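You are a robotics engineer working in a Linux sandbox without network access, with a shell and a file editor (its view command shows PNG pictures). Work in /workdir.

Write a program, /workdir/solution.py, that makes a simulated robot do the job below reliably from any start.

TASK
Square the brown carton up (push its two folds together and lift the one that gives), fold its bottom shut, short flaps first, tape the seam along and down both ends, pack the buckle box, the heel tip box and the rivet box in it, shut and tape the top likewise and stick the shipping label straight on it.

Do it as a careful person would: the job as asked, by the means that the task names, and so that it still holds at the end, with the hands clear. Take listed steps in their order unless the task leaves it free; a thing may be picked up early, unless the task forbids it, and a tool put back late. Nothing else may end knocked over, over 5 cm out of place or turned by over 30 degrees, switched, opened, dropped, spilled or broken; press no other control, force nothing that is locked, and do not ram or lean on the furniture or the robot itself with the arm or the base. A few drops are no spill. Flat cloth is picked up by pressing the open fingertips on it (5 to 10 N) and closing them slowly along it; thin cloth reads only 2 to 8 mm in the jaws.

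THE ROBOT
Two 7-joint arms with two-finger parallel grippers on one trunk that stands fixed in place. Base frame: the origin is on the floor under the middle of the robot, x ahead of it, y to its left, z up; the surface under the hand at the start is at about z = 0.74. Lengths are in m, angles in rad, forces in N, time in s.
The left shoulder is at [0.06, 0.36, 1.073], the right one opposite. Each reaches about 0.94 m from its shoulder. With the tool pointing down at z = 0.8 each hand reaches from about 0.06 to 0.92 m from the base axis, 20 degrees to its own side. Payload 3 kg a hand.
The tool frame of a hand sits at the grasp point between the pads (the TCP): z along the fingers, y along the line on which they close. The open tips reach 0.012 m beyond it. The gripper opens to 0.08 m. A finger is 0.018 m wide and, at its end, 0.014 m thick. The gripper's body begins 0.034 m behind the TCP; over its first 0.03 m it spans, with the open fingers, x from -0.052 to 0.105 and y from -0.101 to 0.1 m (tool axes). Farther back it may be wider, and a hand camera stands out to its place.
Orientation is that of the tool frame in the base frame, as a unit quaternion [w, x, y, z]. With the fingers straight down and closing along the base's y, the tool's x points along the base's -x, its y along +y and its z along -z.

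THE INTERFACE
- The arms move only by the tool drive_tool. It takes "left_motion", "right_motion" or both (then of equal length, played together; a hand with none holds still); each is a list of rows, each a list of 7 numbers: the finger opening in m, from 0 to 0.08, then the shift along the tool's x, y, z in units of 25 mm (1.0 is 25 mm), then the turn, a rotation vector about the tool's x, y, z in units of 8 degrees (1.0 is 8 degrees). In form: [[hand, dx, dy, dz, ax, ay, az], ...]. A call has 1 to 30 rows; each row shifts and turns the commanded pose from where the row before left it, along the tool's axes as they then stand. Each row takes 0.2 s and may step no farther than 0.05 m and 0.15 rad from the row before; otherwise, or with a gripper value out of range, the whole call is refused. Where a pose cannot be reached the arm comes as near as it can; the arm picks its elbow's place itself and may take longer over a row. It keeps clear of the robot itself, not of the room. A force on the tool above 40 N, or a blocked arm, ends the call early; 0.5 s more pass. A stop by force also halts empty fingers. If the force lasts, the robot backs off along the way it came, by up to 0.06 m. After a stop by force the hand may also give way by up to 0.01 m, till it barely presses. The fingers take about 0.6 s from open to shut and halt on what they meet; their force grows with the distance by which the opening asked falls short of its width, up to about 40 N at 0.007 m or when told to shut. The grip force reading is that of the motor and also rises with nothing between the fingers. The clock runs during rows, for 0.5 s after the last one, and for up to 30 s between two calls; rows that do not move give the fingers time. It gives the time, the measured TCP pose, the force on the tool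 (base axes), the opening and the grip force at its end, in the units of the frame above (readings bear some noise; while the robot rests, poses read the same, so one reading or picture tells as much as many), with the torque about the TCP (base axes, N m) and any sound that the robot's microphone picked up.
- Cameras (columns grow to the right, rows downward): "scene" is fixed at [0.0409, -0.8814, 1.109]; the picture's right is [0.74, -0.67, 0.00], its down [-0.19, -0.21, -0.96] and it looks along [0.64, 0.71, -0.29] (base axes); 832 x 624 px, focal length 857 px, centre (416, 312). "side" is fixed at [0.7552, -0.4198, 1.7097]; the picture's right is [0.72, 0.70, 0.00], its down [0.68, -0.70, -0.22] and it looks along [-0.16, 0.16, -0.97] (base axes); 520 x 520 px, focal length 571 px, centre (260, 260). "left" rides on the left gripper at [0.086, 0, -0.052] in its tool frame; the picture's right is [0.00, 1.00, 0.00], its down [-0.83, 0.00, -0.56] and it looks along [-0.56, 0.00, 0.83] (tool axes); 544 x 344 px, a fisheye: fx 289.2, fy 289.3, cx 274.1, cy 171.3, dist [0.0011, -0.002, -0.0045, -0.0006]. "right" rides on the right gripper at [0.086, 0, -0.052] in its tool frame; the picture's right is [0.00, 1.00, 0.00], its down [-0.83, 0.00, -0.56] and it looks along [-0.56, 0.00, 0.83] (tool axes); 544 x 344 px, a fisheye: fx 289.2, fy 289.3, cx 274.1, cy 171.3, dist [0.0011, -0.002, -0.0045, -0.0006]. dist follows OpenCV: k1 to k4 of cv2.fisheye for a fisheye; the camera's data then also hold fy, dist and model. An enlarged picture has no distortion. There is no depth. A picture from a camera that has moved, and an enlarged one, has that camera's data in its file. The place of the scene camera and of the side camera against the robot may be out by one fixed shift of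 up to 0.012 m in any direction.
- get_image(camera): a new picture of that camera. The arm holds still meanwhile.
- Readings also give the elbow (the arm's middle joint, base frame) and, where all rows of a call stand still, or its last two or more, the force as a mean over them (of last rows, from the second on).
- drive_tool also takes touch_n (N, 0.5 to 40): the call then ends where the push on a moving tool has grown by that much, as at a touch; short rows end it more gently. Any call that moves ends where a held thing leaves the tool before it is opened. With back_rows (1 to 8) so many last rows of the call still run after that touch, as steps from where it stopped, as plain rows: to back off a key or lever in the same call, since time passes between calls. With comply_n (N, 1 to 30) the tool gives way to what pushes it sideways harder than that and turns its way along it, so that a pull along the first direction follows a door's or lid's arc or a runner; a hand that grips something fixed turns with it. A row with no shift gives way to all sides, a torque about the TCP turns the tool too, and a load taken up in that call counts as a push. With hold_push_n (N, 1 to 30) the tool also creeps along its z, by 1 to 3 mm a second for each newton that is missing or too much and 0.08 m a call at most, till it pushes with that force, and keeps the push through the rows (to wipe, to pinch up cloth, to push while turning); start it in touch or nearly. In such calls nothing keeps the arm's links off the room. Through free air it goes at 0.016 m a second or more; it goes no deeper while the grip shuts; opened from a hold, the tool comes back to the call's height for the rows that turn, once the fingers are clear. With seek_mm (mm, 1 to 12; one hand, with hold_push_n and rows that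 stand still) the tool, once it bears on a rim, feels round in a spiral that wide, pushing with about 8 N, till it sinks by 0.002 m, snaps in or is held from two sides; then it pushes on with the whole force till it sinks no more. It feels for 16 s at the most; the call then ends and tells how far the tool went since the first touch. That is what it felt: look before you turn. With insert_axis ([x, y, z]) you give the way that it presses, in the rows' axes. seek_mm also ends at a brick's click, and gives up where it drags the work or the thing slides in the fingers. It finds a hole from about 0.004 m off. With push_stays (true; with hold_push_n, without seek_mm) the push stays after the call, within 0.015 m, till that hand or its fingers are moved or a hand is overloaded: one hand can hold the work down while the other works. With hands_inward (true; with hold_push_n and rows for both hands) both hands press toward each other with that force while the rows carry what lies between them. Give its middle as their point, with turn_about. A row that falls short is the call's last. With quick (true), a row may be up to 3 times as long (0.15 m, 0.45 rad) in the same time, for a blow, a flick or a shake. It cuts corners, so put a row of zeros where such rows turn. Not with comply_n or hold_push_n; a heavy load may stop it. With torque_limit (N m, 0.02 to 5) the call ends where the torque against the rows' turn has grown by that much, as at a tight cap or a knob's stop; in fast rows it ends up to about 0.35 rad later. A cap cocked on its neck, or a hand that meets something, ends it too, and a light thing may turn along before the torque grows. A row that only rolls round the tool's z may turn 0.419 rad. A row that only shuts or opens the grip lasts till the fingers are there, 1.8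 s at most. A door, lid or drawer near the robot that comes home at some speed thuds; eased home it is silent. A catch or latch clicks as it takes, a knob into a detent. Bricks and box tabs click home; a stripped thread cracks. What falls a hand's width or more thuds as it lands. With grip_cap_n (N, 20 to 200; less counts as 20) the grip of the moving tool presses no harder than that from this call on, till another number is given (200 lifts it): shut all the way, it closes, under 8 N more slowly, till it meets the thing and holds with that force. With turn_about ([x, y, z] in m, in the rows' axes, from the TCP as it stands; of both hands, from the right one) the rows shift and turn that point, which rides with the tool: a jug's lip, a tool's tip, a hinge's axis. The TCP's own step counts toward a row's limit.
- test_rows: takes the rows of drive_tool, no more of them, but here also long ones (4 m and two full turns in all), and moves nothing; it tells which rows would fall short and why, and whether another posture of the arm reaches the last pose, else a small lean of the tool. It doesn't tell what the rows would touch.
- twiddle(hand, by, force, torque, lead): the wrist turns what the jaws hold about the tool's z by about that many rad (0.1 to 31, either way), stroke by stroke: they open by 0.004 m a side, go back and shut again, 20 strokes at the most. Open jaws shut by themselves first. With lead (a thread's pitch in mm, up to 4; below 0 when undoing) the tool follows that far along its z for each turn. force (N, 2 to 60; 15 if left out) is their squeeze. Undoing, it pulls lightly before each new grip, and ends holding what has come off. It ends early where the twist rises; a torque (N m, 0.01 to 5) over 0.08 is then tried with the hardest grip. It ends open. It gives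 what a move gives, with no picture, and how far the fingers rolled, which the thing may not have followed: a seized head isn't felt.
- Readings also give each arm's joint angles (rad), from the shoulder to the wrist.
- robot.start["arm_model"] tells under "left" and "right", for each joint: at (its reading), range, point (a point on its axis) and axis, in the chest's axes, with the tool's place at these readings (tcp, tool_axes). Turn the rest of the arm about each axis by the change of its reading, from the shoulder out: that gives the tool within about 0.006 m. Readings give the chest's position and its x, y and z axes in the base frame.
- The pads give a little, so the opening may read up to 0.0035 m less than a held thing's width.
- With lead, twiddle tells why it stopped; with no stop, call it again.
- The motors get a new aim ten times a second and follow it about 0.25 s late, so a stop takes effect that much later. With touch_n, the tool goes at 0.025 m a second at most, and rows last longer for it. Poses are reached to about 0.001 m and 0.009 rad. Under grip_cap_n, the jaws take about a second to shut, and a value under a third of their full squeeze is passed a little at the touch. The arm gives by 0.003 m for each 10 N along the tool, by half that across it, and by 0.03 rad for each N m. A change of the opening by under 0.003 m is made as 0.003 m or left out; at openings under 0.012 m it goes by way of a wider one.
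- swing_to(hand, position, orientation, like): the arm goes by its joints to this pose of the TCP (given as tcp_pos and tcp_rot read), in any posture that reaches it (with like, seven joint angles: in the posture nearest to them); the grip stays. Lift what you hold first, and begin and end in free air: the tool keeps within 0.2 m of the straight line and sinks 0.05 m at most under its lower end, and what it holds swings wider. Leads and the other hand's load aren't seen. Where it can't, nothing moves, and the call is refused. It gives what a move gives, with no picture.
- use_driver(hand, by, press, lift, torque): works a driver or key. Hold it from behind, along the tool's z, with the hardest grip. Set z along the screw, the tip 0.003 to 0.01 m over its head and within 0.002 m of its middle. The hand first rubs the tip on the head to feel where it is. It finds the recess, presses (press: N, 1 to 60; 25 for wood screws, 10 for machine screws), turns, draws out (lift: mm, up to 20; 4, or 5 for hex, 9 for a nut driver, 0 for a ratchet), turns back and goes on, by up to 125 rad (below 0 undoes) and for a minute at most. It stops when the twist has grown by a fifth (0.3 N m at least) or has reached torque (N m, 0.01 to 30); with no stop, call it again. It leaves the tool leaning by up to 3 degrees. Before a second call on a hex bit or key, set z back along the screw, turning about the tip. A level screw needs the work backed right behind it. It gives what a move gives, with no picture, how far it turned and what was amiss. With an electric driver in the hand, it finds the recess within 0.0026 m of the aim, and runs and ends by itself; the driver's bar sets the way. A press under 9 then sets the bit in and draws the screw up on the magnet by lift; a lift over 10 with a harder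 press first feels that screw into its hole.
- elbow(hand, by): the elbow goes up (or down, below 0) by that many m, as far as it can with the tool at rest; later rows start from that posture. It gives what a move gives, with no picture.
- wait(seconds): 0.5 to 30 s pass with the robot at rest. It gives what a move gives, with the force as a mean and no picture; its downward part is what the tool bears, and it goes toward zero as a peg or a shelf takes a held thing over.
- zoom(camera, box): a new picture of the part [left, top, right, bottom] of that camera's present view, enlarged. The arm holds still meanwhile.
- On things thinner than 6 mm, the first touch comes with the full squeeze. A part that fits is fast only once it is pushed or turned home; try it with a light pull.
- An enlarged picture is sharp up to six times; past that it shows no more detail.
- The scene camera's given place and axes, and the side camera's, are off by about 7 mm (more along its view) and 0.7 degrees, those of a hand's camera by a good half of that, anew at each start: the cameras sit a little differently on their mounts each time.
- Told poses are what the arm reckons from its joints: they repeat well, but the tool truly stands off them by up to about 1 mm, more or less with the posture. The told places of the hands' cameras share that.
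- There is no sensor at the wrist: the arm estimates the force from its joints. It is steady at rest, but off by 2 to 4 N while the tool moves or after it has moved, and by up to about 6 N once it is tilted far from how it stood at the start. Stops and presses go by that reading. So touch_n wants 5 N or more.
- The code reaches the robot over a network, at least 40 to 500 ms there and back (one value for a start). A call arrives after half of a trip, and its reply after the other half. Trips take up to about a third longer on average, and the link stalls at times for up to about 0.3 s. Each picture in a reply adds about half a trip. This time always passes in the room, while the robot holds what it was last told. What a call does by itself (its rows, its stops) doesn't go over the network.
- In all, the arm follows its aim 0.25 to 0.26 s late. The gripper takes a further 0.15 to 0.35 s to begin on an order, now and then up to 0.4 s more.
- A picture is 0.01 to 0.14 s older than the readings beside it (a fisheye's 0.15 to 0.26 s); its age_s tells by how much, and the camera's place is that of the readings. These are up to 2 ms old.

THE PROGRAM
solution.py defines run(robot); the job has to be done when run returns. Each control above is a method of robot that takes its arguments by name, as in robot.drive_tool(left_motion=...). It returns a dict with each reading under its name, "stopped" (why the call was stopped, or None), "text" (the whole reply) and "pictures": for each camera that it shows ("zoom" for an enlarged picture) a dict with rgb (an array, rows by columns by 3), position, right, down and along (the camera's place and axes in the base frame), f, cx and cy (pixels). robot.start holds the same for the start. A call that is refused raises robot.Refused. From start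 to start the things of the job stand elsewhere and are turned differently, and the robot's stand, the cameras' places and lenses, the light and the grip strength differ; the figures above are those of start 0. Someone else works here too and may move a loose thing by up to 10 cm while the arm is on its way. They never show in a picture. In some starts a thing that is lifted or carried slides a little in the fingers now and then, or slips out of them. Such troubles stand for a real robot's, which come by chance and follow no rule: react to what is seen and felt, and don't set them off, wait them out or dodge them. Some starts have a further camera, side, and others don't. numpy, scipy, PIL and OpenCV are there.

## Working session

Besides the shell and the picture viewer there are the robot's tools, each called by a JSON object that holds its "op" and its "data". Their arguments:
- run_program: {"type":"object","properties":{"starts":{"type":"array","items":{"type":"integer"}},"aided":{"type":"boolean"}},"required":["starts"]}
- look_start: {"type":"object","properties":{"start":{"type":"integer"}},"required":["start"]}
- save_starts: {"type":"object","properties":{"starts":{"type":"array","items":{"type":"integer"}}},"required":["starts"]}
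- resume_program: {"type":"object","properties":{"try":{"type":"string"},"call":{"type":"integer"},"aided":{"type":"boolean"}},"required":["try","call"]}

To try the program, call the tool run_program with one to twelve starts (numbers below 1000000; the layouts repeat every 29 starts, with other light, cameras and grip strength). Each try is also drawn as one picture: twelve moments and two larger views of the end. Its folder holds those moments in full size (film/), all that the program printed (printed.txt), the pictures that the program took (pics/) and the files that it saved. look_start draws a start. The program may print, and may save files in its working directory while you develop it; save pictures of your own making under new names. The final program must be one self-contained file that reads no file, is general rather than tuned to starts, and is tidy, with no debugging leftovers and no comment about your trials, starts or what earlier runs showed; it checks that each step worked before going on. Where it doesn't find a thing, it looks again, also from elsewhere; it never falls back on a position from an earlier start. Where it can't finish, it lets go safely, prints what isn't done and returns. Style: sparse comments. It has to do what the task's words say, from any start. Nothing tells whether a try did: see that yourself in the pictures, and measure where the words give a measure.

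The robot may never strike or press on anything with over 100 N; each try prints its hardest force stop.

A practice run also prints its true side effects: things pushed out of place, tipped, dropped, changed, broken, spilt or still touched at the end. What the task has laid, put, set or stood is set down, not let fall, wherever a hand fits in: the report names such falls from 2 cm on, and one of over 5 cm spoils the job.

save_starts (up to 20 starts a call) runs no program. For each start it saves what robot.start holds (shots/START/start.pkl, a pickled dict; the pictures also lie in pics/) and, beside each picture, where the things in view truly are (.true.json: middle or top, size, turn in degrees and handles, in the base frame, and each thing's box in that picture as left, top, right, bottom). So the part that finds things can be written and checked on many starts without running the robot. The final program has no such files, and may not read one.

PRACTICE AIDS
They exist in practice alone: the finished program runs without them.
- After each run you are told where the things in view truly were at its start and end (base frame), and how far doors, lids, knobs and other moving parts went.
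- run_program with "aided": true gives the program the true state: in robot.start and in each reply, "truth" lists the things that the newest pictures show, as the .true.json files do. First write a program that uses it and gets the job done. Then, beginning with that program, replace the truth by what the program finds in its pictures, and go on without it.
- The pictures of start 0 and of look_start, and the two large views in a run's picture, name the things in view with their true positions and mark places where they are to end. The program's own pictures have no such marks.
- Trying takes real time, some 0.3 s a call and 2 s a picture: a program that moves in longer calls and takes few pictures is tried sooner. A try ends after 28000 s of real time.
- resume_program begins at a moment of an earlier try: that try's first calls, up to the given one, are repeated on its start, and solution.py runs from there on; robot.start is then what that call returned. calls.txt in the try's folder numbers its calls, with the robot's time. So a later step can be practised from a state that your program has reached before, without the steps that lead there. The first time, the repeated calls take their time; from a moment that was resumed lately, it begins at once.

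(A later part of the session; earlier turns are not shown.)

{"op": "run_program", "data": {"starts": [112,113,114,115,116,117,118,119,120,121,122,123]}}

```text
start 112: the program ran to its end; ended at 810 s after 422 calls; force stops 0; side effects: none; picture: runs/090_start112/film.png
truly, at the start (base frame, m): brown carton middle [0.56, -0.177, 0.742], turned -57.0 degrees; buckle box middle [0.45, 0.11, 0.766], turned 97.0 degrees; brown carton inside top [0.525, -0.2, 0.818], turned -57.0 degrees; heel tip box middle [0.537, 0.12, 0.767], turned 97.0 degrees; rivet box middle [0.621, 0.131, 0.764], turned 97.0 degrees; shipping label middle [0.726, 0.076, 0.815], turned -77.0 degrees; order board middle [0.535, 0.11, 0.744], turned 7.0 degrees; brown carton back bottom flap middle [0.569, -0.35, 0.751], turned to 0.0 degrees (shut 90.0, open 0.0); brown carton front bottom flap middle [0.487, -0.224, 0.742], turned to 0.0 degrees (shut 90.0, open 0.0); brown carton left bottom flap middle [0.474, -0.197, 0.748], turned to 0.0 degrees (shut 90.0, open 0.0); brown carton back wall middle [0.641, -0.303, 0.751], turned to 178.0 degrees (shut 90.0, open 0.0); brown carton right bottom flap middle [0.588, -0.373, 0.744], turned to -0.0 degrees (shut 90.0, open 0.0); brown carton left wall middle [0.544, -0.152, 0.748], turned to 2.0 degrees (shut 90.0, open 0.0); brown carton right wall middle [0.658, -0.329, 0.744], turned to 2.0 degrees (shut 90.0, open 0.0); brown carton back top flap middle [0.714, -0.257, 0.751], turned to 0.0 degrees (shut 90.0, open 0.0); label feeder middle [0.763, 0.085, 0.777], turned -77.0 degrees
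truly, at the end (base frame, m): brown carton middle [0.595, -0.246, 0.79], turned -167.0 degrees; buckle box middle [0.578, -0.168, 0.761], turned 102.0 degrees; brown carton inside top [0.578, -0.171, 0.748], turned -167.0 degrees; heel tip box middle [0.633, -0.158, 0.766], turned 102.0 degrees; rivet box middle [0.522, -0.183, 0.763], turned 103.0 degrees; shipping label middle [0.568, -0.133, 0.84], turned -77.0 degrees; red tape gun middle [0.608, -0.537, 0.769], turned -18.0 degrees; order board middle [0.535, 0.11, 0.744], turned 7.0 degrees
truly, parts that move: brown carton back bottom flap turns from 90 (shut) to 0 (open) degrees: 0 at the start, -2 to 90.3 on the way, 90 at the end; brown carton front bottom flap turns from 90 (shut) to 0 (open) degrees: 0 at the start, -0.4 to 90.3 on the way, 90 at the end; brown carton left bottom flap turns from 90 (shut) to 0 (open) degrees: 0 at the start, 0 to 108.9 on the way, 89.7 at the end; brown carton back wall turns from 90 (shut) to 0 (open) degrees: 178 at the start, 45.2 to 178 on the way, 90.5 at the end; brown carton right bottom flap turns from 90 (shut) to 0 (open) degrees: -0 at the start, -0 to 113 on the way, 89.7 at the end; brown carton left wall turns from 90 (shut) to 0 (open) degrees: 2 at the start, 2 to 134.8 on the way, 89.5 at the end; brown carton right wall turns from 90 (shut) to 0 (open) degrees: 2 at the start, 2 to 134.8 on the way, 89.5 at the end; brown carton back top flap turns from 90 (shut) to 0 (open) degrees: 0 at the start, 0 to 90.3 on the way, 90.3 at the end

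start 113: the program ran to its end; ended at 854 s after 418 calls; force stops 0; side effects: none; picture: runs/090_start113/film.png
truly, at the start (base frame, m): brown carton middle [0.702, -0.331, 0.742], turned 179.0 degrees; buckle box middle [0.521, -0.022, 0.766], turned 132.0 degrees; brown carton inside top [0.703, -0.289, 0.818], turned 179.0 degrees; heel tip box middle [0.587, 0.037, 0.767], turned 132.0 degrees; rivet box middle [0.649, 0.092, 0.764], turned 132.0 degrees; shipping label middle [0.782, -0.06, 0.815], turned -90.0 degrees; brown carton back wall middle [0.552, -0.327, 0.751], turned to 178.0 degrees (shut 90.0, open 0.0); order board middle [0.591, 0.027, 0.744], turned 42.0 degrees; brown carton back top flap middle [0.55, -0.413, 0.751], turned to 0.0 degrees (shut 90.0, open 0.0); brown carton right top flap middle [0.52, -0.409, 0.744], turned to -0.0 degrees (shut 90.0, open 0.0); brown carton back bottom flap middle [0.554, -0.241, 0.751], turned to 0.0 degrees (shut 90.0, open 0.0); brown carton right bottom flap middle [0.524, -0.244, 0.744], turned to -0.0 degrees (shut 90.0, open 0.0); brown carton front top flap middle [0.7, -0.417, 0.742], turned to 0.0 degrees (shut 90.0, open 0.0); brown carton front bottom flap middle [0.704, -0.244, 0.742], turned to 0.0 degrees (shut 90.0, open 0.0); brown carton left wall middle [0.732, -0.331, 0.748], turned to 2.0 degrees (shut 90.0, open 0.0); brown carton left top flap middle [0.73, -0.414, 0.748], turned to 0.0 degrees (shut 90.0, open 0.0)
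truly, at the end (base frame, m): brown carton middle [0.591, -0.313, 0.79], turned -173.0 degrees; buckle box middle [0.582, -0.238, 0.761], turned -84.0 degrees; brown carton inside top [0.582, -0.237, 0.748], turned -173.0 degrees; heel tip box middle [0.636, -0.23, 0.766], turned -84.0 degrees; shipping label middle [0.576, -0.197, 0.84], turned -83.0 degrees; red tape gun middle [0.668, -0.686, 0.769], turned 0.0 degrees
truly, parts that move: brown carton back wall turns from 90 (shut) to 0 (open) degrees: 178 at the start, 45.9 to 178 on the way, 90.4 at the end; brown carton back top flap turns from 90 (shut) to 0 (open) degrees: 0 at the start, -0.2 to 90.3 on the way, 90.3 at the end; brown carton right top flap turns from 90 (shut) to 0 (open) degrees: -0 at the start, -1.6 to 109.8 on the way, 90 at the end; brown carton back bottom flap turns from 90 (shut) to 0 (open) degrees: 0 at the start, -2 to 90.3 on the way, 90 at the end; brown carton right bottom flap turns from 90 (shut) to 0 (open) degrees: -0 at the start, -0 to 111.9 on the way, 89.7 at the end; brown carton front top flap turns from 90 (shut) to 0 (open) degrees: 0 at the start, -0.3 to 90.3 on the way, 90.2 at the end; brown carton front bottom flap turns from 90 (shut) to 0 (open) degrees: 0 at the start, -0.8 to 90.3 on the way, 90 at the end; brown carton left wall turns from 90 (shut) to 0 (open) degrees: 2 at the start, 2 to 134.1 on the way, 89.6 at the end

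start 114: the program ran to its end; ended at 813 s after 422 calls; force stops 0; side effects: none; picture: runs/090_start114/film.png
truly, at the start (base frame, m): brown carton middle [0.669, -0.262, 0.742], turned -83.0 degrees; buckle box middle [0.624, -0.056, 0.766], turned -161.0 degrees; brown carton inside top [0.627, -0.267, 0.818], turned -83.0 degrees; heel tip box middle [0.596, 0.027, 0.767], turned -161.0 degrees; rivet box middle [0.568, 0.107, 0.764], turned -161.0 degrees; shipping label middle [0.785, 0.032, 0.815], turned -115.0 degrees; order board middle [0.606, 0.028, 0.744], turned 109.0 degrees; brown carton left bottom flap middle [0.583, -0.243, 0.748], turned to 0.0 degrees (shut 90.0, open 0.0); brown carton front bottom flap middle [0.583, -0.273, 0.742], turned to 0.0 degrees (shut 90.0, open 0.0); brown carton back bottom flap middle [0.602, -0.422, 0.751], turned to 0.0 degrees (shut 90.0, open 0.0); label feeder middle [0.82, 0.016, 0.777], turned -115.0 degrees; brown carton left wall middle [0.665, -0.232, 0.748], turned to 2.0 degrees (shut 90.0, open 0.0); brown carton right bottom flap middle [0.61, -0.451, 0.744], turned to -0.0 degrees (shut 90.0, open 0.0); brown carton back wall middle [0.688, -0.411, 0.751], turned to 178.0 degrees (shut 90.0, open 0.0); brown carton right wall middle [0.692, -0.441, 0.744], turned to 2.0 degrees (shut 90.0, open 0.0); brown carton left top flap middle [0.747, -0.222, 0.748], turned to 0.0 degrees (shut 90.0, open 0.0)
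truly, at the end (base frame, m): brown carton middle [0.596, -0.286, 0.79], turned -170.0 degrees; buckle box middle [0.581, -0.21, 0.761], turned 100.0 degrees; brown carton inside top [0.583, -0.21, 0.748], turned -170.0 degrees; heel tip box middle [0.634, -0.2, 0.766], turned 100.0 degrees; rivet box middle [0.527, -0.22, 0.763], turned 100.0 degrees; shipping label middle [0.573, -0.173, 0.84], turned -80.0 degrees; red tape gun middle [0.66, -0.613, 0.769], turned 2.0 degrees
truly, parts that move: brown carton left bottom flap turns from 90 (shut) to 0 (open) degrees: 0 at the start, 0 to 107.7 on the way, 89.7 at the end; brown carton front bottom flap turns from 90 (shut) to 0 (open) degrees: 0 at the start, -0.6 to 90.3 on the way, 90 at the end; brown carton back bottom flap turns from 90 (shut) to 0 (open) degrees: 0 at the start, -2 to 90.3 on the way, 90 at the end; brown carton left wall turns from 90 (shut) to 0 (open) degrees: 2 at the start, 2 to 134.4 on the way, 89.6 at the end; brown carton right bottom flap turns from 90 (shut) to 0 (open) degrees: -0 at the start, -0 to 112.4 on the way, 89.7 at the end; brown carton back wall turns from 90 (shut) to 0 (open) degrees: 178 at the start, 45.6 to 178 on the way, 90.4 at the end; brown carton right wall turns from 90 (shut) to 0 (open) degrees: 2 at the start, 2 to 134.4 on the way, 89.6 at the end; brown carton left top flap turns from 90 (shut) to 0 (open) degrees: 0 at the start, -3.6 to 110.3 on the way, 90 at the end

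start 115: the program ran to its end; ended at 793 s after 413 calls; force stops 0; side effects: none; picture: runs/090_start115/film.png
truly, at the start (base frame, m): brown carton middle [0.601, -0.193, 0.742], turned -91.0 degrees; buckle box middle [0.594, 0.084, 0.766], turned -141.0 degrees; brown carton inside top [0.559, -0.192, 0.818], turned -91.0 degrees; heel tip box middle [0.539, 0.152, 0.767], turned -141.0 degrees; rivet box middle [0.487, 0.218, 0.764], turned -141.0 degrees; shipping label middle [0.726, -0.022, 0.815], turned -83.0 degrees; brown carton back wall middle [0.598, -0.343, 0.751], turned to 178.0 degrees (shut 90.0, open 0.0); brown carton back bottom flap middle [0.512, -0.341, 0.751], turned to 0.0 degrees (shut 90.0, open 0.0); brown carton front bottom flap middle [0.515, -0.191, 0.742], turned to 0.0 degrees (shut 90.0, open 0.0); brown carton left wall middle [0.602, -0.163, 0.748], turned to 2.0 degrees (shut 90.0, open 0.0); brown carton right wall middle [0.597, -0.373, 0.744], turned to 2.0 degrees (shut 90.0, open 0.0); brown carton left bottom flap middle [0.52, -0.161, 0.748], turned to 0.0 degrees (shut 90.0, open 0.0); brown carton right bottom flap middle [0.515, -0.371, 0.744], turned to -0.0 degrees (shut 90.0, open 0.0); order board middle [0.549, 0.156, 0.744], turned 129.0 degrees; brown carton back top flap middle [0.684, -0.345, 0.751], turned to 0.0 degrees (shut 90.0, open 0.0); brown carton front top flap middle [0.688, -0.195, 0.742], turned to 0.0 degrees (shut 90.0, open 0.0)
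truly, at the end (base frame, m): brown carton middle [0.601, -0.286, 0.79], turned -172.0 degrees; buckle box middle [0.594, -0.209, 0.761], turned 99.0 degrees; brown carton inside top [0.59, -0.21, 0.748], turned -172.0 degrees; heel tip box middle [0.644, -0.201, 0.766], turned 98.0 degrees; rivet box middle [0.537, -0.216, 0.763], turned 97.0 degrees; shipping label middle [0.583, -0.173, 0.84], turned -81.0 degrees; red tape gun middle [0.601, -0.571, 0.769], turned -2.0 degrees; order board middle [0.549, 0.156, 0.744], turned 129.0 degrees
truly, parts that move: brown carton back wall turns from 90 (shut) to 0 (open) degrees: 178 at the start, 45 to 178 on the way, 90.4 at the end; brown carton back bottom flap turns from 90 (shut) to 0 (open) degrees: 0 at the start, -2.1 to 90.3 on the way, 90 at the end; brown carton front bottom flap turns from 90 (shut) to 0 (open) degrees: 0 at the start, -0.6 to 90.3 on the way, 90 at the end; brown carton left wall turns from 90 (shut) to 0 (open) degrees: 2 at the start, 2 to 135 on the way, 89.6 at the end; brown carton right wall turns from 90 (shut) to 0 (open) degrees: 2 at the start, 2 to 135 on the way, 89.6 at the end; brown carton left bottom flap turns from 90 (shut) to 0 (open) degrees: 0 at the start, 0 to 112.7 on the way, 89.7 at the end; brown carton right bottom flap turns from 90 (shut) to 0 (open) degrees: -0 at the start, -0 to 111.6 on the way, 89.7 at the end; brown carton back top flap turns from 90 (shut) to 0 (open) degrees: 0 at the start, -0.2 to 90.3 on the way, 90.3 at the end

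start 116: the program ran to its end; ended at 813 s after 413 calls; force stops 0; side effects: none; picture: runs/090_start116/film.png
truly, at the start (base frame, m): brown carton middle [0.55, -0.288, 0.742], turned -98.0 degrees; buckle box middle [0.436, 0.031, 0.766], turned 101.0 degrees; brown carton inside top [0.509, -0.282, 0.818], turned -98.0 degrees; heel tip box middle [0.522, 0.048, 0.767], turned 101.0 degrees; rivet box middle [0.604, 0.064, 0.764], turned 101.0 degrees; shipping label middle [0.722, -0.034, 0.815], turned -91.0 degrees; order board middle [0.521, 0.038, 0.744], turned 11.0 degrees; brown carton back wall middle [0.529, -0.436, 0.751], turned to 178.0 degrees (shut 90.0, open 0.0); brown carton back top flap middle [0.615, -0.448, 0.751], turned to 0.0 degrees (shut 90.0, open 0.0); brown carton left wall middle [0.555, -0.258, 0.748], turned to 2.0 degrees (shut 90.0, open 0.0); brown carton front top flap middle [0.636, -0.3, 0.742], turned to 0.0 degrees (shut 90.0, open 0.0); brown carton left top flap middle [0.636, -0.269, 0.748], turned to 0.0 degrees (shut 90.0, open 0.0); brown carton right wall middle [0.525, -0.466, 0.744], turned to 2.0 degrees (shut 90.0, open 0.0); brown carton right top flap middle [0.607, -0.477, 0.744], turned to -0.0 degrees (shut 90.0, open 0.0); brown carton back bottom flap middle [0.444, -0.424, 0.751], turned to 0.0 degrees (shut 90.0, open 0.0); label feeder middle [0.76, -0.035, 0.777], turned -91.0 degrees
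truly, at the end (base frame, m): brown carton middle [0.593, -0.3, 0.79], turned -171.0 degrees; buckle box middle [0.579, -0.223, 0.761], turned -81.0 degrees; brown carton inside top [0.581, -0.224, 0.748], turned -171.0 degrees; heel tip box middle [0.634, -0.214, 0.766], turned -80.0 degrees; rivet box middle [0.524, -0.229, 0.763], turned -80.0 degrees; shipping label middle [0.573, -0.185, 0.84], turned -81.0 degrees; red tape gun middle [0.582, -0.682, 0.769], turned -4.0 degrees; folded blue t-shirt middle [0.704, 0.438, 0.777], turned -89.0 degrees; folded blue t-shirt middle [0.712, 0.441, 0.757], turned -91.0 degrees; shirt board middle [0.69, 0.44, 0.744], turned -90.0 degrees; order board middle [0.521, 0.038, 0.744], turned 11.0 degrees
truly, parts that move: brown carton back wall turns from 90 (shut) to 0 (open) degrees: 178 at the start, 45 to 178 on the way, 90.7 at the end; brown carton back top flap turns from 90 (shut) to 0 (open) degrees: 0 at the start, -0.1 to 90.3 on the way, 90.3 at the end; brown carton left wall turns from 90 (shut) to 0 (open) degrees: 2 at the start, 2 to 135 on the way, 89.3 at the end; brown carton front top flap turns from 90 (shut) to 0 (open) degrees: 0 at the start, -0.7 to 90.3 on the way, 90.2 at the end; brown carton left top flap turns from 90 (shut) to 0 (open) degrees: 0 at the start, -3.3 to 110.7 on the way, 90 at the end; brown carton right wall turns from 90 (shut) to 0 (open) degrees: 2 at the start, 2 to 135 on the way, 89.3 at the end; brown carton right top flap turns from 90 (shut) to 0 (open) degrees: -0 at the start, -2.3 to 111.7 on the way, 90 at the end; brown carton back bottom flap turns from 90 (shut) to 0 (open) degrees: 0 at the start, -2 to 90.3 on the way, 90 at the end

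start 117: the program ran to its end; ended at 845 s after 429 calls; force stops 0; side effects: none; picture: runs/090_start117/film.png
truly, at the start (base frame, m): brown carton middle [0.535, -0.223, 0.742], turned -100.0 degrees; buckle box middle [0.441, -0.003, 0.766], turned 143.0 degrees; brown carton inside top [0.494, -0.215, 0.818], turned -100.0 degrees; heel tip box middle [0.494, 0.067, 0.767], turned 143.0 degrees; rivet box middle [0.545, 0.133, 0.764], turned 143.0 degrees; shipping label middle [0.678, 0.031, 0.815], turned -88.0 degrees; brown carton back wall middle [0.509, -0.37, 0.751], turned to 178.0 degrees (shut 90.0, open 0.0); brown carton back bottom flap middle [0.424, -0.356, 0.751], turned to 0.0 degrees (shut 90.0, open 0.0); brown carton back top flap middle [0.594, -0.385, 0.751], turned to 0.0 degrees (shut 90.0, open 0.0); brown carton right bottom flap middle [0.423, -0.386, 0.744], turned to -0.0 degrees (shut 90.0, open 0.0); brown carton left wall middle [0.54, -0.193, 0.748], turned to 2.0 degrees (shut 90.0, open 0.0); brown carton front bottom flap middle [0.45, -0.208, 0.742], turned to 0.0 degrees (shut 90.0, open 0.0); brown carton front top flap middle [0.62, -0.238, 0.742], turned to 0.0 degrees (shut 90.0, open 0.0); brown carton left bottom flap middle [0.459, -0.179, 0.748], turned to 0.0 degrees (shut 90.0, open 0.0); brown carton left top flap middle [0.621, -0.207, 0.748], turned to 0.0 degrees (shut 90.0, open 0.0); label feeder middle [0.716, 0.033, 0.777], turned -88.0 degrees
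truly, at the end (base frame, m): brown carton middle [0.605, -0.245, 0.79], turned -168.0 degrees; buckle box middle [0.59, -0.167, 0.761], turned -79.0 degrees; brown carton inside top [0.588, -0.17, 0.748], turned -168.0 degrees; heel tip box middle [0.641, -0.157, 0.766], turned -78.0 degrees; rivet box middle [0.533, -0.182, 0.763], turned -79.0 degrees; shipping label middle [0.578, -0.133, 0.84], turned -78.0 degrees; red tape gun middle [0.532, -0.577, 0.769], turned -2.0 degrees; shirt board middle [0.69, 0.54, 0.744], turned -90.0 degrees
truly, parts that move: brown carton back wall turns from 90 (shut) to 0 (open) degrees: 178 at the start, 45.2 to 178 on the way, 90.4 at the end; brown carton back bottom flap turns from 90 (shut) to 0 (open) degrees: 0 at the start, -2 to 90.3 on the way, 90 at the end; brown carton back top flap turns from 90 (shut) to 0 (open) degrees: 0 at the start, -0.3 to 90.3 on the way, 90.3 at the end; brown carton right bottom flap turns from 90 (shut) to 0 (open) degrees: -0 at the start, -0 to 114 on the way, 89.7 at the end; brown carton left wall turns from 90 (shut) to 0 (open) degrees: 2 at the start, 2 to 134.8 on the way, 89.6 at the end; brown carton front bottom flap turns from 90 (shut) to 0 (open) degrees: 0 at the start, -0.6 to 90.3 on the way, 90 at the end; brown carton front top flap turns from 90 (shut) to 0 (open) degrees: 0 at the start, -0.4 to 90.3 on the way, 90.2 at the end; brown carton left bottom flap turns from 90 (shut) to 0 (open) degrees: 0 at the start, 0 to 108.2 on the way, 89.7 at the end

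start 118: the program ran to its end; ended at 984 s after 428 calls; force stops 0; side effects: none; picture: runs/090_start118/film.png
truly, at the start (base frame, m): brown carton middle [0.618, -0.352, 0.742], turned -131.0 degrees; buckle box middle [0.56, -0.074, 0.766], turned -154.0 degrees; brown carton inside top [0.587, -0.325, 0.818], turned -131.0 degrees; heel tip box middle [0.521, 0.005, 0.767], turned -154.0 degrees; rivet box middle [0.484, 0.08, 0.764], turned -154.0 degrees; shipping label middle [0.731, -0.064, 0.815], turned -76.0 degrees; order board middle [0.531, 0.006, 0.744], turned 116.0 degrees; brown carton back bottom flap middle [0.455, -0.409, 0.751], turned to 0.0 degrees (shut 90.0, open 0.0); brown carton right bottom flap middle [0.439, -0.435, 0.744], turned to -0.0 degrees (shut 90.0, open 0.0); brown carton front bottom flap middle [0.553, -0.296, 0.742], turned to 0.0 degrees (shut 90.0, open 0.0); brown carton left bottom flap middle [0.576, -0.275, 0.748], turned to 0.0 degrees (shut 90.0, open 0.0); brown carton back wall middle [0.521, -0.466, 0.751], turned to 178.0 degrees (shut 90.0, open 0.0); label feeder middle [0.768, -0.055, 0.777], turned -76.0 degrees; brown carton left wall middle [0.638, -0.329, 0.748], turned to 2.0 degrees (shut 90.0, open 0.0); brown carton back top flap middle [0.586, -0.522, 0.751], turned to 0.0 degrees (shut 90.0, open 0.0); brown carton front top flap middle [0.684, -0.408, 0.742], turned to 0.0 degrees (shut 90.0, open 0.0)
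truly, at the end (base frame, m): brown carton middle [0.59, -0.323, 0.79], turned -172.0 degrees; buckle box middle [0.579, -0.25, 0.761], turned 97.0 degrees; brown carton inside top [0.58, -0.247, 0.748], turned -172.0 degrees; heel tip box middle [0.63, -0.243, 0.766], turned 97.0 degrees; rivet box middle [0.526, -0.257, 0.763], turned 98.0 degrees; shipping label middle [0.571, -0.21, 0.84], turned -82.0 degrees; red tape gun middle [0.586, -0.699, 0.769], turned 8.0 degrees; folded blue t-shirt middle [0.754, 0.438, 0.777], turned -89.0 degrees; folded blue t-shirt middle [0.762, 0.441, 0.757], turned -91.0 degrees
truly, parts that move: brown carton back bottom flap turns from 90 (shut) to 0 (open) degrees: 0 at the start, -2 to 90.3 on the way, 90 at the end; brown carton right bottom flap turns from 90 (shut) to 0 (open) degrees: -0 at the start, -0 to 114.7 on the way, 89.7 at the end; brown carton front bottom flap turns from 90 (shut) to 0 (open) degrees: 0 at the start, -0.6 to 90.3 on the way, 90 at the end; brown carton left bottom flap turns from 90 (shut) to 0 (open) degrees: 0 at the start, 0 to 107 on the way, 89.7 at the end; brown carton back wall turns from 90 (shut) to 0 (open) degrees: 178 at the start, 45.5 to 178 on the way, 90.3 at the end; brown carton left wall turns from 90 (shut) to 0 (open) degrees: 2 at the start, 2 to 134.5 on the way, 89.7 at the end; brown carton back top flap turns from 90 (shut) to 0 (open) degrees: 0 at the start, -0.5 to 90.3 on the way, 90.3 at the end; brown carton front top flap turns from 90 (shut) to 0 (open) degrees: 0 at the start, -0.4 to 90.3 on the way, 90.2 at the end

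start 119: the program ran to its end; ended at 920 s after 427 calls; force stops 0; side effects: none; picture: runs/090_start119/film.png
truly, at the start (base frame, m): brown carton middle [0.605, -0.227, 0.742], turned -106.0 degrees; buckle box middle [0.603, 0.116, 0.766], turned -35.0 degrees; brown carton inside top [0.565, -0.216, 0.818], turned -106.0 degrees; heel tip box middle [0.552, 0.044, 0.767], turned -35.0 degrees; rivet box middle [0.504, -0.025, 0.764], turned -35.0 degrees; shipping label middle [0.728, -0.001, 0.815], turned -101.0 degrees; brown carton back wall middle [0.565, -0.371, 0.751], turned to 178.0 degrees (shut 90.0, open 0.0); brown carton back bottom flap middle [0.482, -0.348, 0.751], turned to 0.0 degrees (shut 90.0, open 0.0); brown carton right bottom flap middle [0.477, -0.378, 0.744], turned to -0.0 degrees (shut 90.0, open 0.0); order board middle [0.546, 0.052, 0.744], turned -125.0 degrees; brown carton back top flap middle [0.648, -0.395, 0.751], turned to 0.0 degrees (shut 90.0, open 0.0); red tape gun middle [0.57, -0.617, 0.769], turned 4.0 degrees; brown carton front bottom flap middle [0.522, -0.204, 0.742], turned to 0.0 degrees (shut 90.0, open 0.0); brown carton left wall middle [0.613, -0.198, 0.748], turned to 2.0 degrees (shut 90.0, open 0.0); brown carton left bottom flap middle [0.534, -0.176, 0.748], turned to 0.0 degrees (shut 90.0, open 0.0); brown carton front top flap middle [0.688, -0.25, 0.742], turned to 0.0 degrees (shut 90.0, open 0.0)
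truly, at the end (base frame, m): brown carton middle [0.603, -0.272, 0.79], turned -170.0 degrees; buckle box middle [0.587, -0.197, 0.761], turned 101.0 degrees; brown carton inside top [0.589, -0.196, 0.748], turned -170.0 degrees; heel tip box middle [0.639, -0.189, 0.766], turned 102.0 degrees; rivet box middle [0.533, -0.206, 0.763], turned 101.0 degrees; shipping label middle [0.58, -0.158, 0.84], turned -79.0 degrees; red tape gun middle [0.573, -0.615, 0.769], turned 4.0 degrees
truly, parts that move: brown carton back wall turns from 90 (shut) to 0 (open) degrees: 178 at the start, 46.1 to 178 on the way, 90.5 at the end; brown carton back bottom flap turns from 90 (shut) to 0 (open) degrees: 0 at the start, -2 to 90.3 on the way, 90 at the end; brown carton right bottom flap turns from 90 (shut) to 0 (open) degrees: -0 at the start, -0 to 109.2 on the way, 89.7 at the end; brown carton back top flap turns from 90 (shut) to 0 (open) degrees: 0 at the start, -0.2 to 90.3 on the way, 90.3 at the end; brown carton front bottom flap turns from 90 (shut) to 0 (open) degrees: 0 at the start, -0.7 to 90.3 on the way, 90 at the end; brown carton left wall turns from 90 (shut) to 0 (open) degrees: 2 at the start, 2 to 133.9 on the way, 89.5 at the end; brown carton left bottom flap turns from 90 (shut) to 0 (open) degrees: 0 at the start, 0 to 114 on the way, 89.7 at the end; brown carton front top flap turns from 90 (shut) to 0 (open) degrees: 0 at the start, -0.2 to 90.3 on the way, 90.2 at the end

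start 120: the program ran to its end; ended at 885 s after 433 calls; force stops 0; side effects: none; picture: runs/090_start120/film.png
truly, at the start (base frame, m): brown carton middle [0.5, -0.195, 0.742], turned -84.0 degrees; buckle box middle [0.425, 0.217, 0.766], turned 27.0 degrees; brown carton inside top [0.458, -0.199, 0.818], turned -84.0 degrees; heel tip box middle [0.464, 0.138, 0.767], turned 27.0 degrees; rivet box middle [0.502, 0.064, 0.764], turned 27.0 degrees; shipping label middle [0.634, 0.051, 0.815], turned -84.0 degrees; label feeder middle [0.671, 0.056, 0.777], turned -84.0 degrees; brown carton back top flap middle [0.6, -0.336, 0.751], turned to 0.0 degrees (shut 90.0, open 0.0); brown carton back wall middle [0.514, -0.344, 0.751], turned to 178.0 degrees (shut 90.0, open 0.0); order board middle [0.454, 0.137, 0.744], turned -63.0 degrees; carton leaflet middle [0.846, -0.271, 0.873], turned -94.0 degrees; brown carton right wall middle [0.517, -0.374, 0.744], turned to 2.0 degrees (shut 90.0, open 0.0); brown carton front top flap middle [0.586, -0.187, 0.742], turned to 0.0 degrees (shut 90.0, open 0.0); brown carton left top flap middle [0.579, -0.157, 0.748], turned to 0.0 degrees (shut 90.0, open 0.0); brown carton left wall middle [0.497, -0.165, 0.748], turned to 2.0 degrees (shut 90.0, open 0.0); red tape gun middle [0.519, -0.505, 0.769], turned -11.0 degrees
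truly, at the end (base frame, m): brown carton middle [0.589, -0.248, 0.79], turned -168.0 degrees; buckle box middle [0.571, -0.172, 0.761], turned -78.0 degrees; brown carton inside top [0.573, -0.173, 0.748], turned -168.0 degrees; heel tip box middle [0.624, -0.161, 0.766], turned -77.0 degrees; rivet box middle [0.511, -0.187, 0.763], turned -78.0 degrees; shipping label middle [0.564, -0.137, 0.84], turned -78.0 degrees; red tape gun middle [0.521, -0.506, 0.769], turned -11.0 degrees; folded blue t-shirt middle [0.654, 0.588, 0.777], turned -89.0 degrees; order board middle [0.454, 0.137, 0.744], turned -63.0 degrees; folded blue t-shirt middle [0.661, 0.591, 0.757], turned -91.0 degrees; shirt board middle [0.64, 0.59, 0.744], turned -90.0 degrees
truly, parts that move: brown carton back top flap turns from 90 (shut) to 0 (open) degrees: 0 at the start, -0.5 to 90.3 on the way, 90.3 at the end; brown carton back wall turns from 90 (shut) to 0 (open) degrees: 178 at the start, 45 to 178 on the way, 90.3 at the end; brown carton right wall turns from 90 (shut) to 0 (open) degrees: 2 at the start, 2 to 135 on the way, 89.7 at the end; brown carton front top flap turns from 90 (shut) to 0 (open) degrees: 0 at the start, -0.3 to 90.3 on the way, 90.2 at the end; brown carton left top flap turns from 90 (shut) to 0 (open) degrees: 0 at the start, -3.7 to 111 on the way, 90 at the end; brown carton left wall turns from 90 (shut) to 0 (open) degrees: 2 at the start, 2 to 135 on the way, 89.7 at the end; brown carton back bottom flap turns from 90 (shut) to 0 (open) degrees: 0 at the start, -2 to 90.3 on the way, 90 at the end; brown carton right bottom flap turns from 90 (shut) to 0 (open) degrees: -0 at the start, -0 to 114.3 on the way, 89.7 at the end

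start 121: the program ran to its end; ended at 874 s after 417 calls; force stops 0; side effects: none; picture: runs/090_start121/film.png
truly, at the start (base frame, m): brown carton middle [0.56, -0.158, 0.742], turned -97.0 degrees; buckle box middle [0.579, 0.123, 0.766], turned -172.0 degrees; brown carton inside top [0.518, -0.153, 0.818], turned -97.0 degrees; heel tip box middle [0.567, 0.21, 0.767], turned -172.0 degrees; rivet box middle [0.556, 0.294, 0.764], turned -172.0 degrees; shipping label middle [0.728, 0.115, 0.815], turned -101.0 degrees; brown carton back bottom flap middle [0.456, -0.296, 0.751], turned to 0.0 degrees (shut 90.0, open 0.0); order board middle [0.577, 0.209, 0.744], turned 98.0 degrees; brown carton back wall middle [0.542, -0.306, 0.751], turned to 178.0 degrees (shut 90.0, open 0.0); brown carton right bottom flap middle [0.456, -0.326, 0.744], turned to -0.0 degrees (shut 90.0, open 0.0); brown carton right wall middle [0.538, -0.337, 0.744], turned to 2.0 degrees (shut 90.0, open 0.0); brown carton front bottom flap middle [0.474, -0.147, 0.742], turned to 0.0 degrees (shut 90.0, open 0.0); brown carton left bottom flap middle [0.482, -0.118, 0.748], turned to 0.0 degrees (shut 90.0, open 0.0); brown carton left wall middle [0.564, -0.128, 0.748], turned to 2.0 degrees (shut 90.0, open 0.0); brown carton back top flap middle [0.627, -0.317, 0.751], turned to 0.0 degrees (shut 90.0, open 0.0); brown carton right top flap middle [0.62, -0.346, 0.744], turned to -0.0 degrees (shut 90.0, open 0.0)
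truly, at the end (base frame, m): brown carton middle [0.596, -0.244, 0.79], turned -168.0 degrees; buckle box middle [0.579, -0.169, 0.761], turned 102.0 degrees; brown carton inside top [0.579, -0.169, 0.748], turned -168.0 degrees; heel tip box middle [0.633, -0.156, 0.766], turned 103.0 degrees; rivet box middle [0.525, -0.181, 0.763], turned 103.0 degrees; shipping label middle [0.571, -0.134, 0.84], turned -78.0 degrees; red tape gun middle [0.596, -0.506, 0.769], turned 12.0 degrees; order board middle [0.577, 0.209, 0.744], turned 98.0 degrees
truly, parts that move: brown carton back bottom flap turns from 90 (shut) to 0 (open) degrees: 0 at the start, -2 to 90.3 on the way, 90 at the end; brown carton back wall turns from 90 (shut) to 0 (open) degrees: 178 at the start, 45 to 178 on the way, 90.3 at the end; brown carton right bottom flap turns from 90 (shut) to 0 (open) degrees: -0 at the start, -0 to 110.1 on the way, 89.7 at the end; brown carton right wall turns from 90 (shut) to 0 (open) degrees: 2 at the start, 2 to 135 on the way, 89.7 at the end; brown carton front bottom flap turns from 90 (shut) to 0 (open) degrees: 0 at the start, -0.5 to 90.3 on the way, 90 at the end; brown carton left bottom flap turns from 90 (shut) to 0 (open) degrees: 0 at the start, 0 to 111.7 on the way, 89.7 at the end; brown carton left wall turns from 90 (shut) to 0 (open) degrees: 2 at the start, 2 to 135 on the way, 89.7 at the end; brown carton back top flap turns from 90 (shut) to 0 (open) degrees: 0 at the start, 0 to 90.3 on the way, 90.3 at the end

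start 122: the program ran to its end; ended at 803 s after 421 calls; force stops 0; side effects: none; picture: runs/090_start122/film.png
truly, at the start (base frame, m): brown carton middle [0.592, -0.237, 0.742], turned -73.0 degrees; buckle box middle [0.473, 0.104, 0.766], turned 123.0 degrees; brown carton inside top [0.552, -0.249, 0.818], turned -73.0 degrees; heel tip box middle [0.546, 0.152, 0.767], turned 123.0 degrees; rivet box middle [0.617, 0.198, 0.764], turned 123.0 degrees; shipping label middle [0.743, 0.024, 0.815], turned -97.0 degrees; brown carton back wall middle [0.637, -0.38, 0.751], turned to 178.0 degrees (shut 90.0, open 0.0); order board middle [0.549, 0.142, 0.744], turned 33.0 degrees; brown carton back bottom flap middle [0.555, -0.405, 0.751], turned to 0.0 degrees (shut 90.0, open 0.0); brown carton right wall middle [0.646, -0.408, 0.744], turned to 2.0 degrees (shut 90.0, open 0.0); brown carton back top flap middle [0.719, -0.354, 0.751], turned to 0.0 degrees (shut 90.0, open 0.0); brown carton right bottom flap middle [0.567, -0.433, 0.744], turned to -0.0 degrees (shut 90.0, open 0.0); brown carton left wall middle [0.583, -0.208, 0.748], turned to 2.0 degrees (shut 90.0, open 0.0); brown carton right top flap middle [0.725, -0.383, 0.744], turned to -0.0 degrees (shut 90.0, open 0.0); brown carton front bottom flap middle [0.51, -0.263, 0.742], turned to 0.0 degrees (shut 90.0, open 0.0); brown carton left bottom flap middle [0.504, -0.233, 0.748], turned to 0.0 degrees (shut 90.0, open 0.0)
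truly, at the end (base frame, m): brown carton middle [0.594, -0.245, 0.79], turned -168.0 degrees; buckle box middle [0.577, -0.171, 0.761], turned 102.0 degrees; brown carton inside top [0.577, -0.17, 0.748], turned -168.0 degrees; shipping label middle [0.58, -0.13, 0.84], turned -77.0 degrees; red tape gun middle [0.621, -0.683, 0.769], turned -15.0 degrees; order board middle [0.549, 0.142, 0.744], turned 33.0 degrees; folded blue t-shirt middle [0.755, 0.488, 0.777], turned -89.0 degrees; folded blue t-shirt middle [0.762, 0.491, 0.757], turned -91.0 degrees; shirt board middle [0.74, 0.49, 0.744], turned -90.0 degrees
truly, parts that move: brown carton back wall turns from 90 (shut) to 0 (open) degrees: 178 at the start, 45.4 to 178 on the way, 90.3 at the end; brown carton back bottom flap turns from 90 (shut) to 0 (open) degrees: 0 at the start, -2.1 to 90.3 on the way, 90 at the end; brown carton right wall turns from 90 (shut) to 0 (open) degrees: 2 at the start, 2 to 134.6 on the way, 89.7 at the end; brown carton back top flap turns from 90 (shut) to 0 (open) degrees: 0 at the start, -1.2 to 90.3 on the way, 90.3 at the end; brown carton right bottom flap turns from 90 (shut) to 0 (open) degrees: -0 at the start, -0 to 110.7 on the way, 89.7 at the end; brown carton left wall turns from 90 (shut) to 0 (open) degrees: 2 at the start, 2 to 134.6 on the way, 89.7 at the end; brown carton right top flap turns from 90 (shut) to 0 (open) degrees: -0 at the start, -1.9 to 111.4 on the way, 90 at the end; brown carton front bottom flap turns from 90 (shut) to 0 (open) degrees: 0 at the start, -0.6 to 90.3 on the way, 90 at the end

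start 123: the program ran to its end; ended at 835 s after 408 calls; force stops 0; side effects: none; picture: runs/090_start123/film.png
truly, at the start (base frame, m): brown carton middle [0.536, -0.047, 0.742], turned -70.0 degrees; buckle box middle [0.614, 0.273, 0.766], turned -90.0 degrees; brown carton inside top [0.496, -0.062, 0.818], turned -70.0 degrees; heel tip box middle [0.526, 0.274, 0.767], turned -90.0 degrees; rivet box middle [0.442, 0.274, 0.764], turned -90.0 degrees; shipping label middle [0.705, 0.144, 0.815], turned -83.0 degrees; brown carton back wall middle [0.587, -0.188, 0.751], turned to 178.0 degrees (shut 90.0, open 0.0); brown carton back top flap middle [0.668, -0.158, 0.751], turned to 0.0 degrees (shut 90.0, open 0.0); brown carton right wall middle [0.598, -0.216, 0.744], turned to 2.0 degrees (shut 90.0, open 0.0); brown carton right top flap middle [0.675, -0.188, 0.744], turned to -0.0 degrees (shut 90.0, open 0.0); brown carton back bottom flap middle [0.506, -0.218, 0.751], turned to 0.0 degrees (shut 90.0, open 0.0); brown carton right bottom flap middle [0.52, -0.244, 0.744], turned to -0.0 degrees (shut 90.0, open 0.0); order board middle [0.529, 0.284, 0.744], turned 180.0 degrees; carton leaflet middle [0.9, -0.234, 0.873], turned -94.0 degrees; brown carton front top flap middle [0.617, -0.018, 0.742], turned to 0.0 degrees (shut 90.0, open 0.0); brown carton left wall middle [0.526, -0.019, 0.748], turned to 2.0 degrees (shut 90.0, open 0.0)
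truly, at the end (base frame, m): brown carton middle [0.603, -0.247, 0.79], turned -168.0 degrees; buckle box middle [0.588, -0.173, 0.761], turned -78.0 degrees; heel tip box middle [0.641, -0.161, 0.766], turned -78.0 degrees; rivet box middle [0.533, -0.185, 0.763], turned -78.0 degrees; shipping label middle [0.583, -0.134, 0.84], turned -78.0 degrees; order board middle [0.529, 0.284, 0.744], turned 180.0 degrees; red tape gun middle [0.528, -0.506, 0.769], turned -4.0 degrees
truly, parts that move: brown carton back wall turns from 90 (shut) to 0 (open) degrees: 178 at the start, 45 to 178 on the way, 90.3 at the end; brown carton back top flap turns from 90 (shut) to 0 (open) degrees: 0 at the start, -0.1 to 90.3 on the way, 90.3 at the end; brown carton right wall turns from 90 (shut) to 0 (open) degrees: 2 at the start, 2 to 135 on the way, 89.7 at the end; brown carton right top flap turns from 90 (shut) to 0 (open) degrees: -0 at the start, -1.7 to 113.9 on the way, 90 at the end; brown carton back bottom flap turns from 90 (shut) to 0 (open) degrees: 0 at the start, -1.9 to 90.3 on the way, 90 at the end; brown carton right bottom flap turns from 90 (shut) to 0 (open) degrees: -0 at the start, -0 to 115.9 on the way, 89.7 at the end; brown carton front top flap turns from 90 (shut) to 0 (open) degrees: 0 at the start, -0.3 to 90.3 on the way, 90.2 at the end; brown carton left wall turns from 90 (shut) to 0 (open) degrees: 2 at the start, 2 to 135 on the way, 89.7 at the end
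```

```bash
cd /workdir; cmp solution.py v/solution_090.py; for d in runs/090_*; do echo "$d: $(cat $d/printed.txt | tr '\n' '|')"; done; ls runs/090_start112 runs/090_start112/film; ls runs/090_start112/pics | tail -8; cat tools/lab.py
```

```text
runs/090_start112: 
runs/090_start113: 
runs/090_start114: 
runs/090_start115: 
runs/090_start116: 
runs/090_start117: 
runs/090_start118: 
runs/090_start119: 
runs/090_start120: 
runs/090_start121: 
runs/090_start122: 
runs/090_start123: 
runs/090_start112:
calls.txt
film
film.png
pics
printed.txt
solution.py

runs/090_start112/film:
00_0s.png
01_24s.png
02_71s.png
03_98s.png
04_140s.png
05_179s.png
06_257s.png
07_327s.png
08_452s.png
09_560s.png
10_728s.png
11_810s.png
466_right.json
466_right.png
468_right.json
468_right.png
470_right.json
470_right.png
472_right.json
472_right.png
import pickle,numpy as np,sys,glob
for d in sys.argv[1:]:
  T=pickle.load(open(f'/workdir/runs/{d}/things.pkl','rb')); last=None
  for n,w,th,h in T:
    if 'label' in w and 'shipping label' in th and 'left' in h:
        g=th['shipping label']
        if g!=last: print(d[-7:],n,w,g,np.round(h['left'][0],3),round(h['left'][2]*1000,1)); last=g
```

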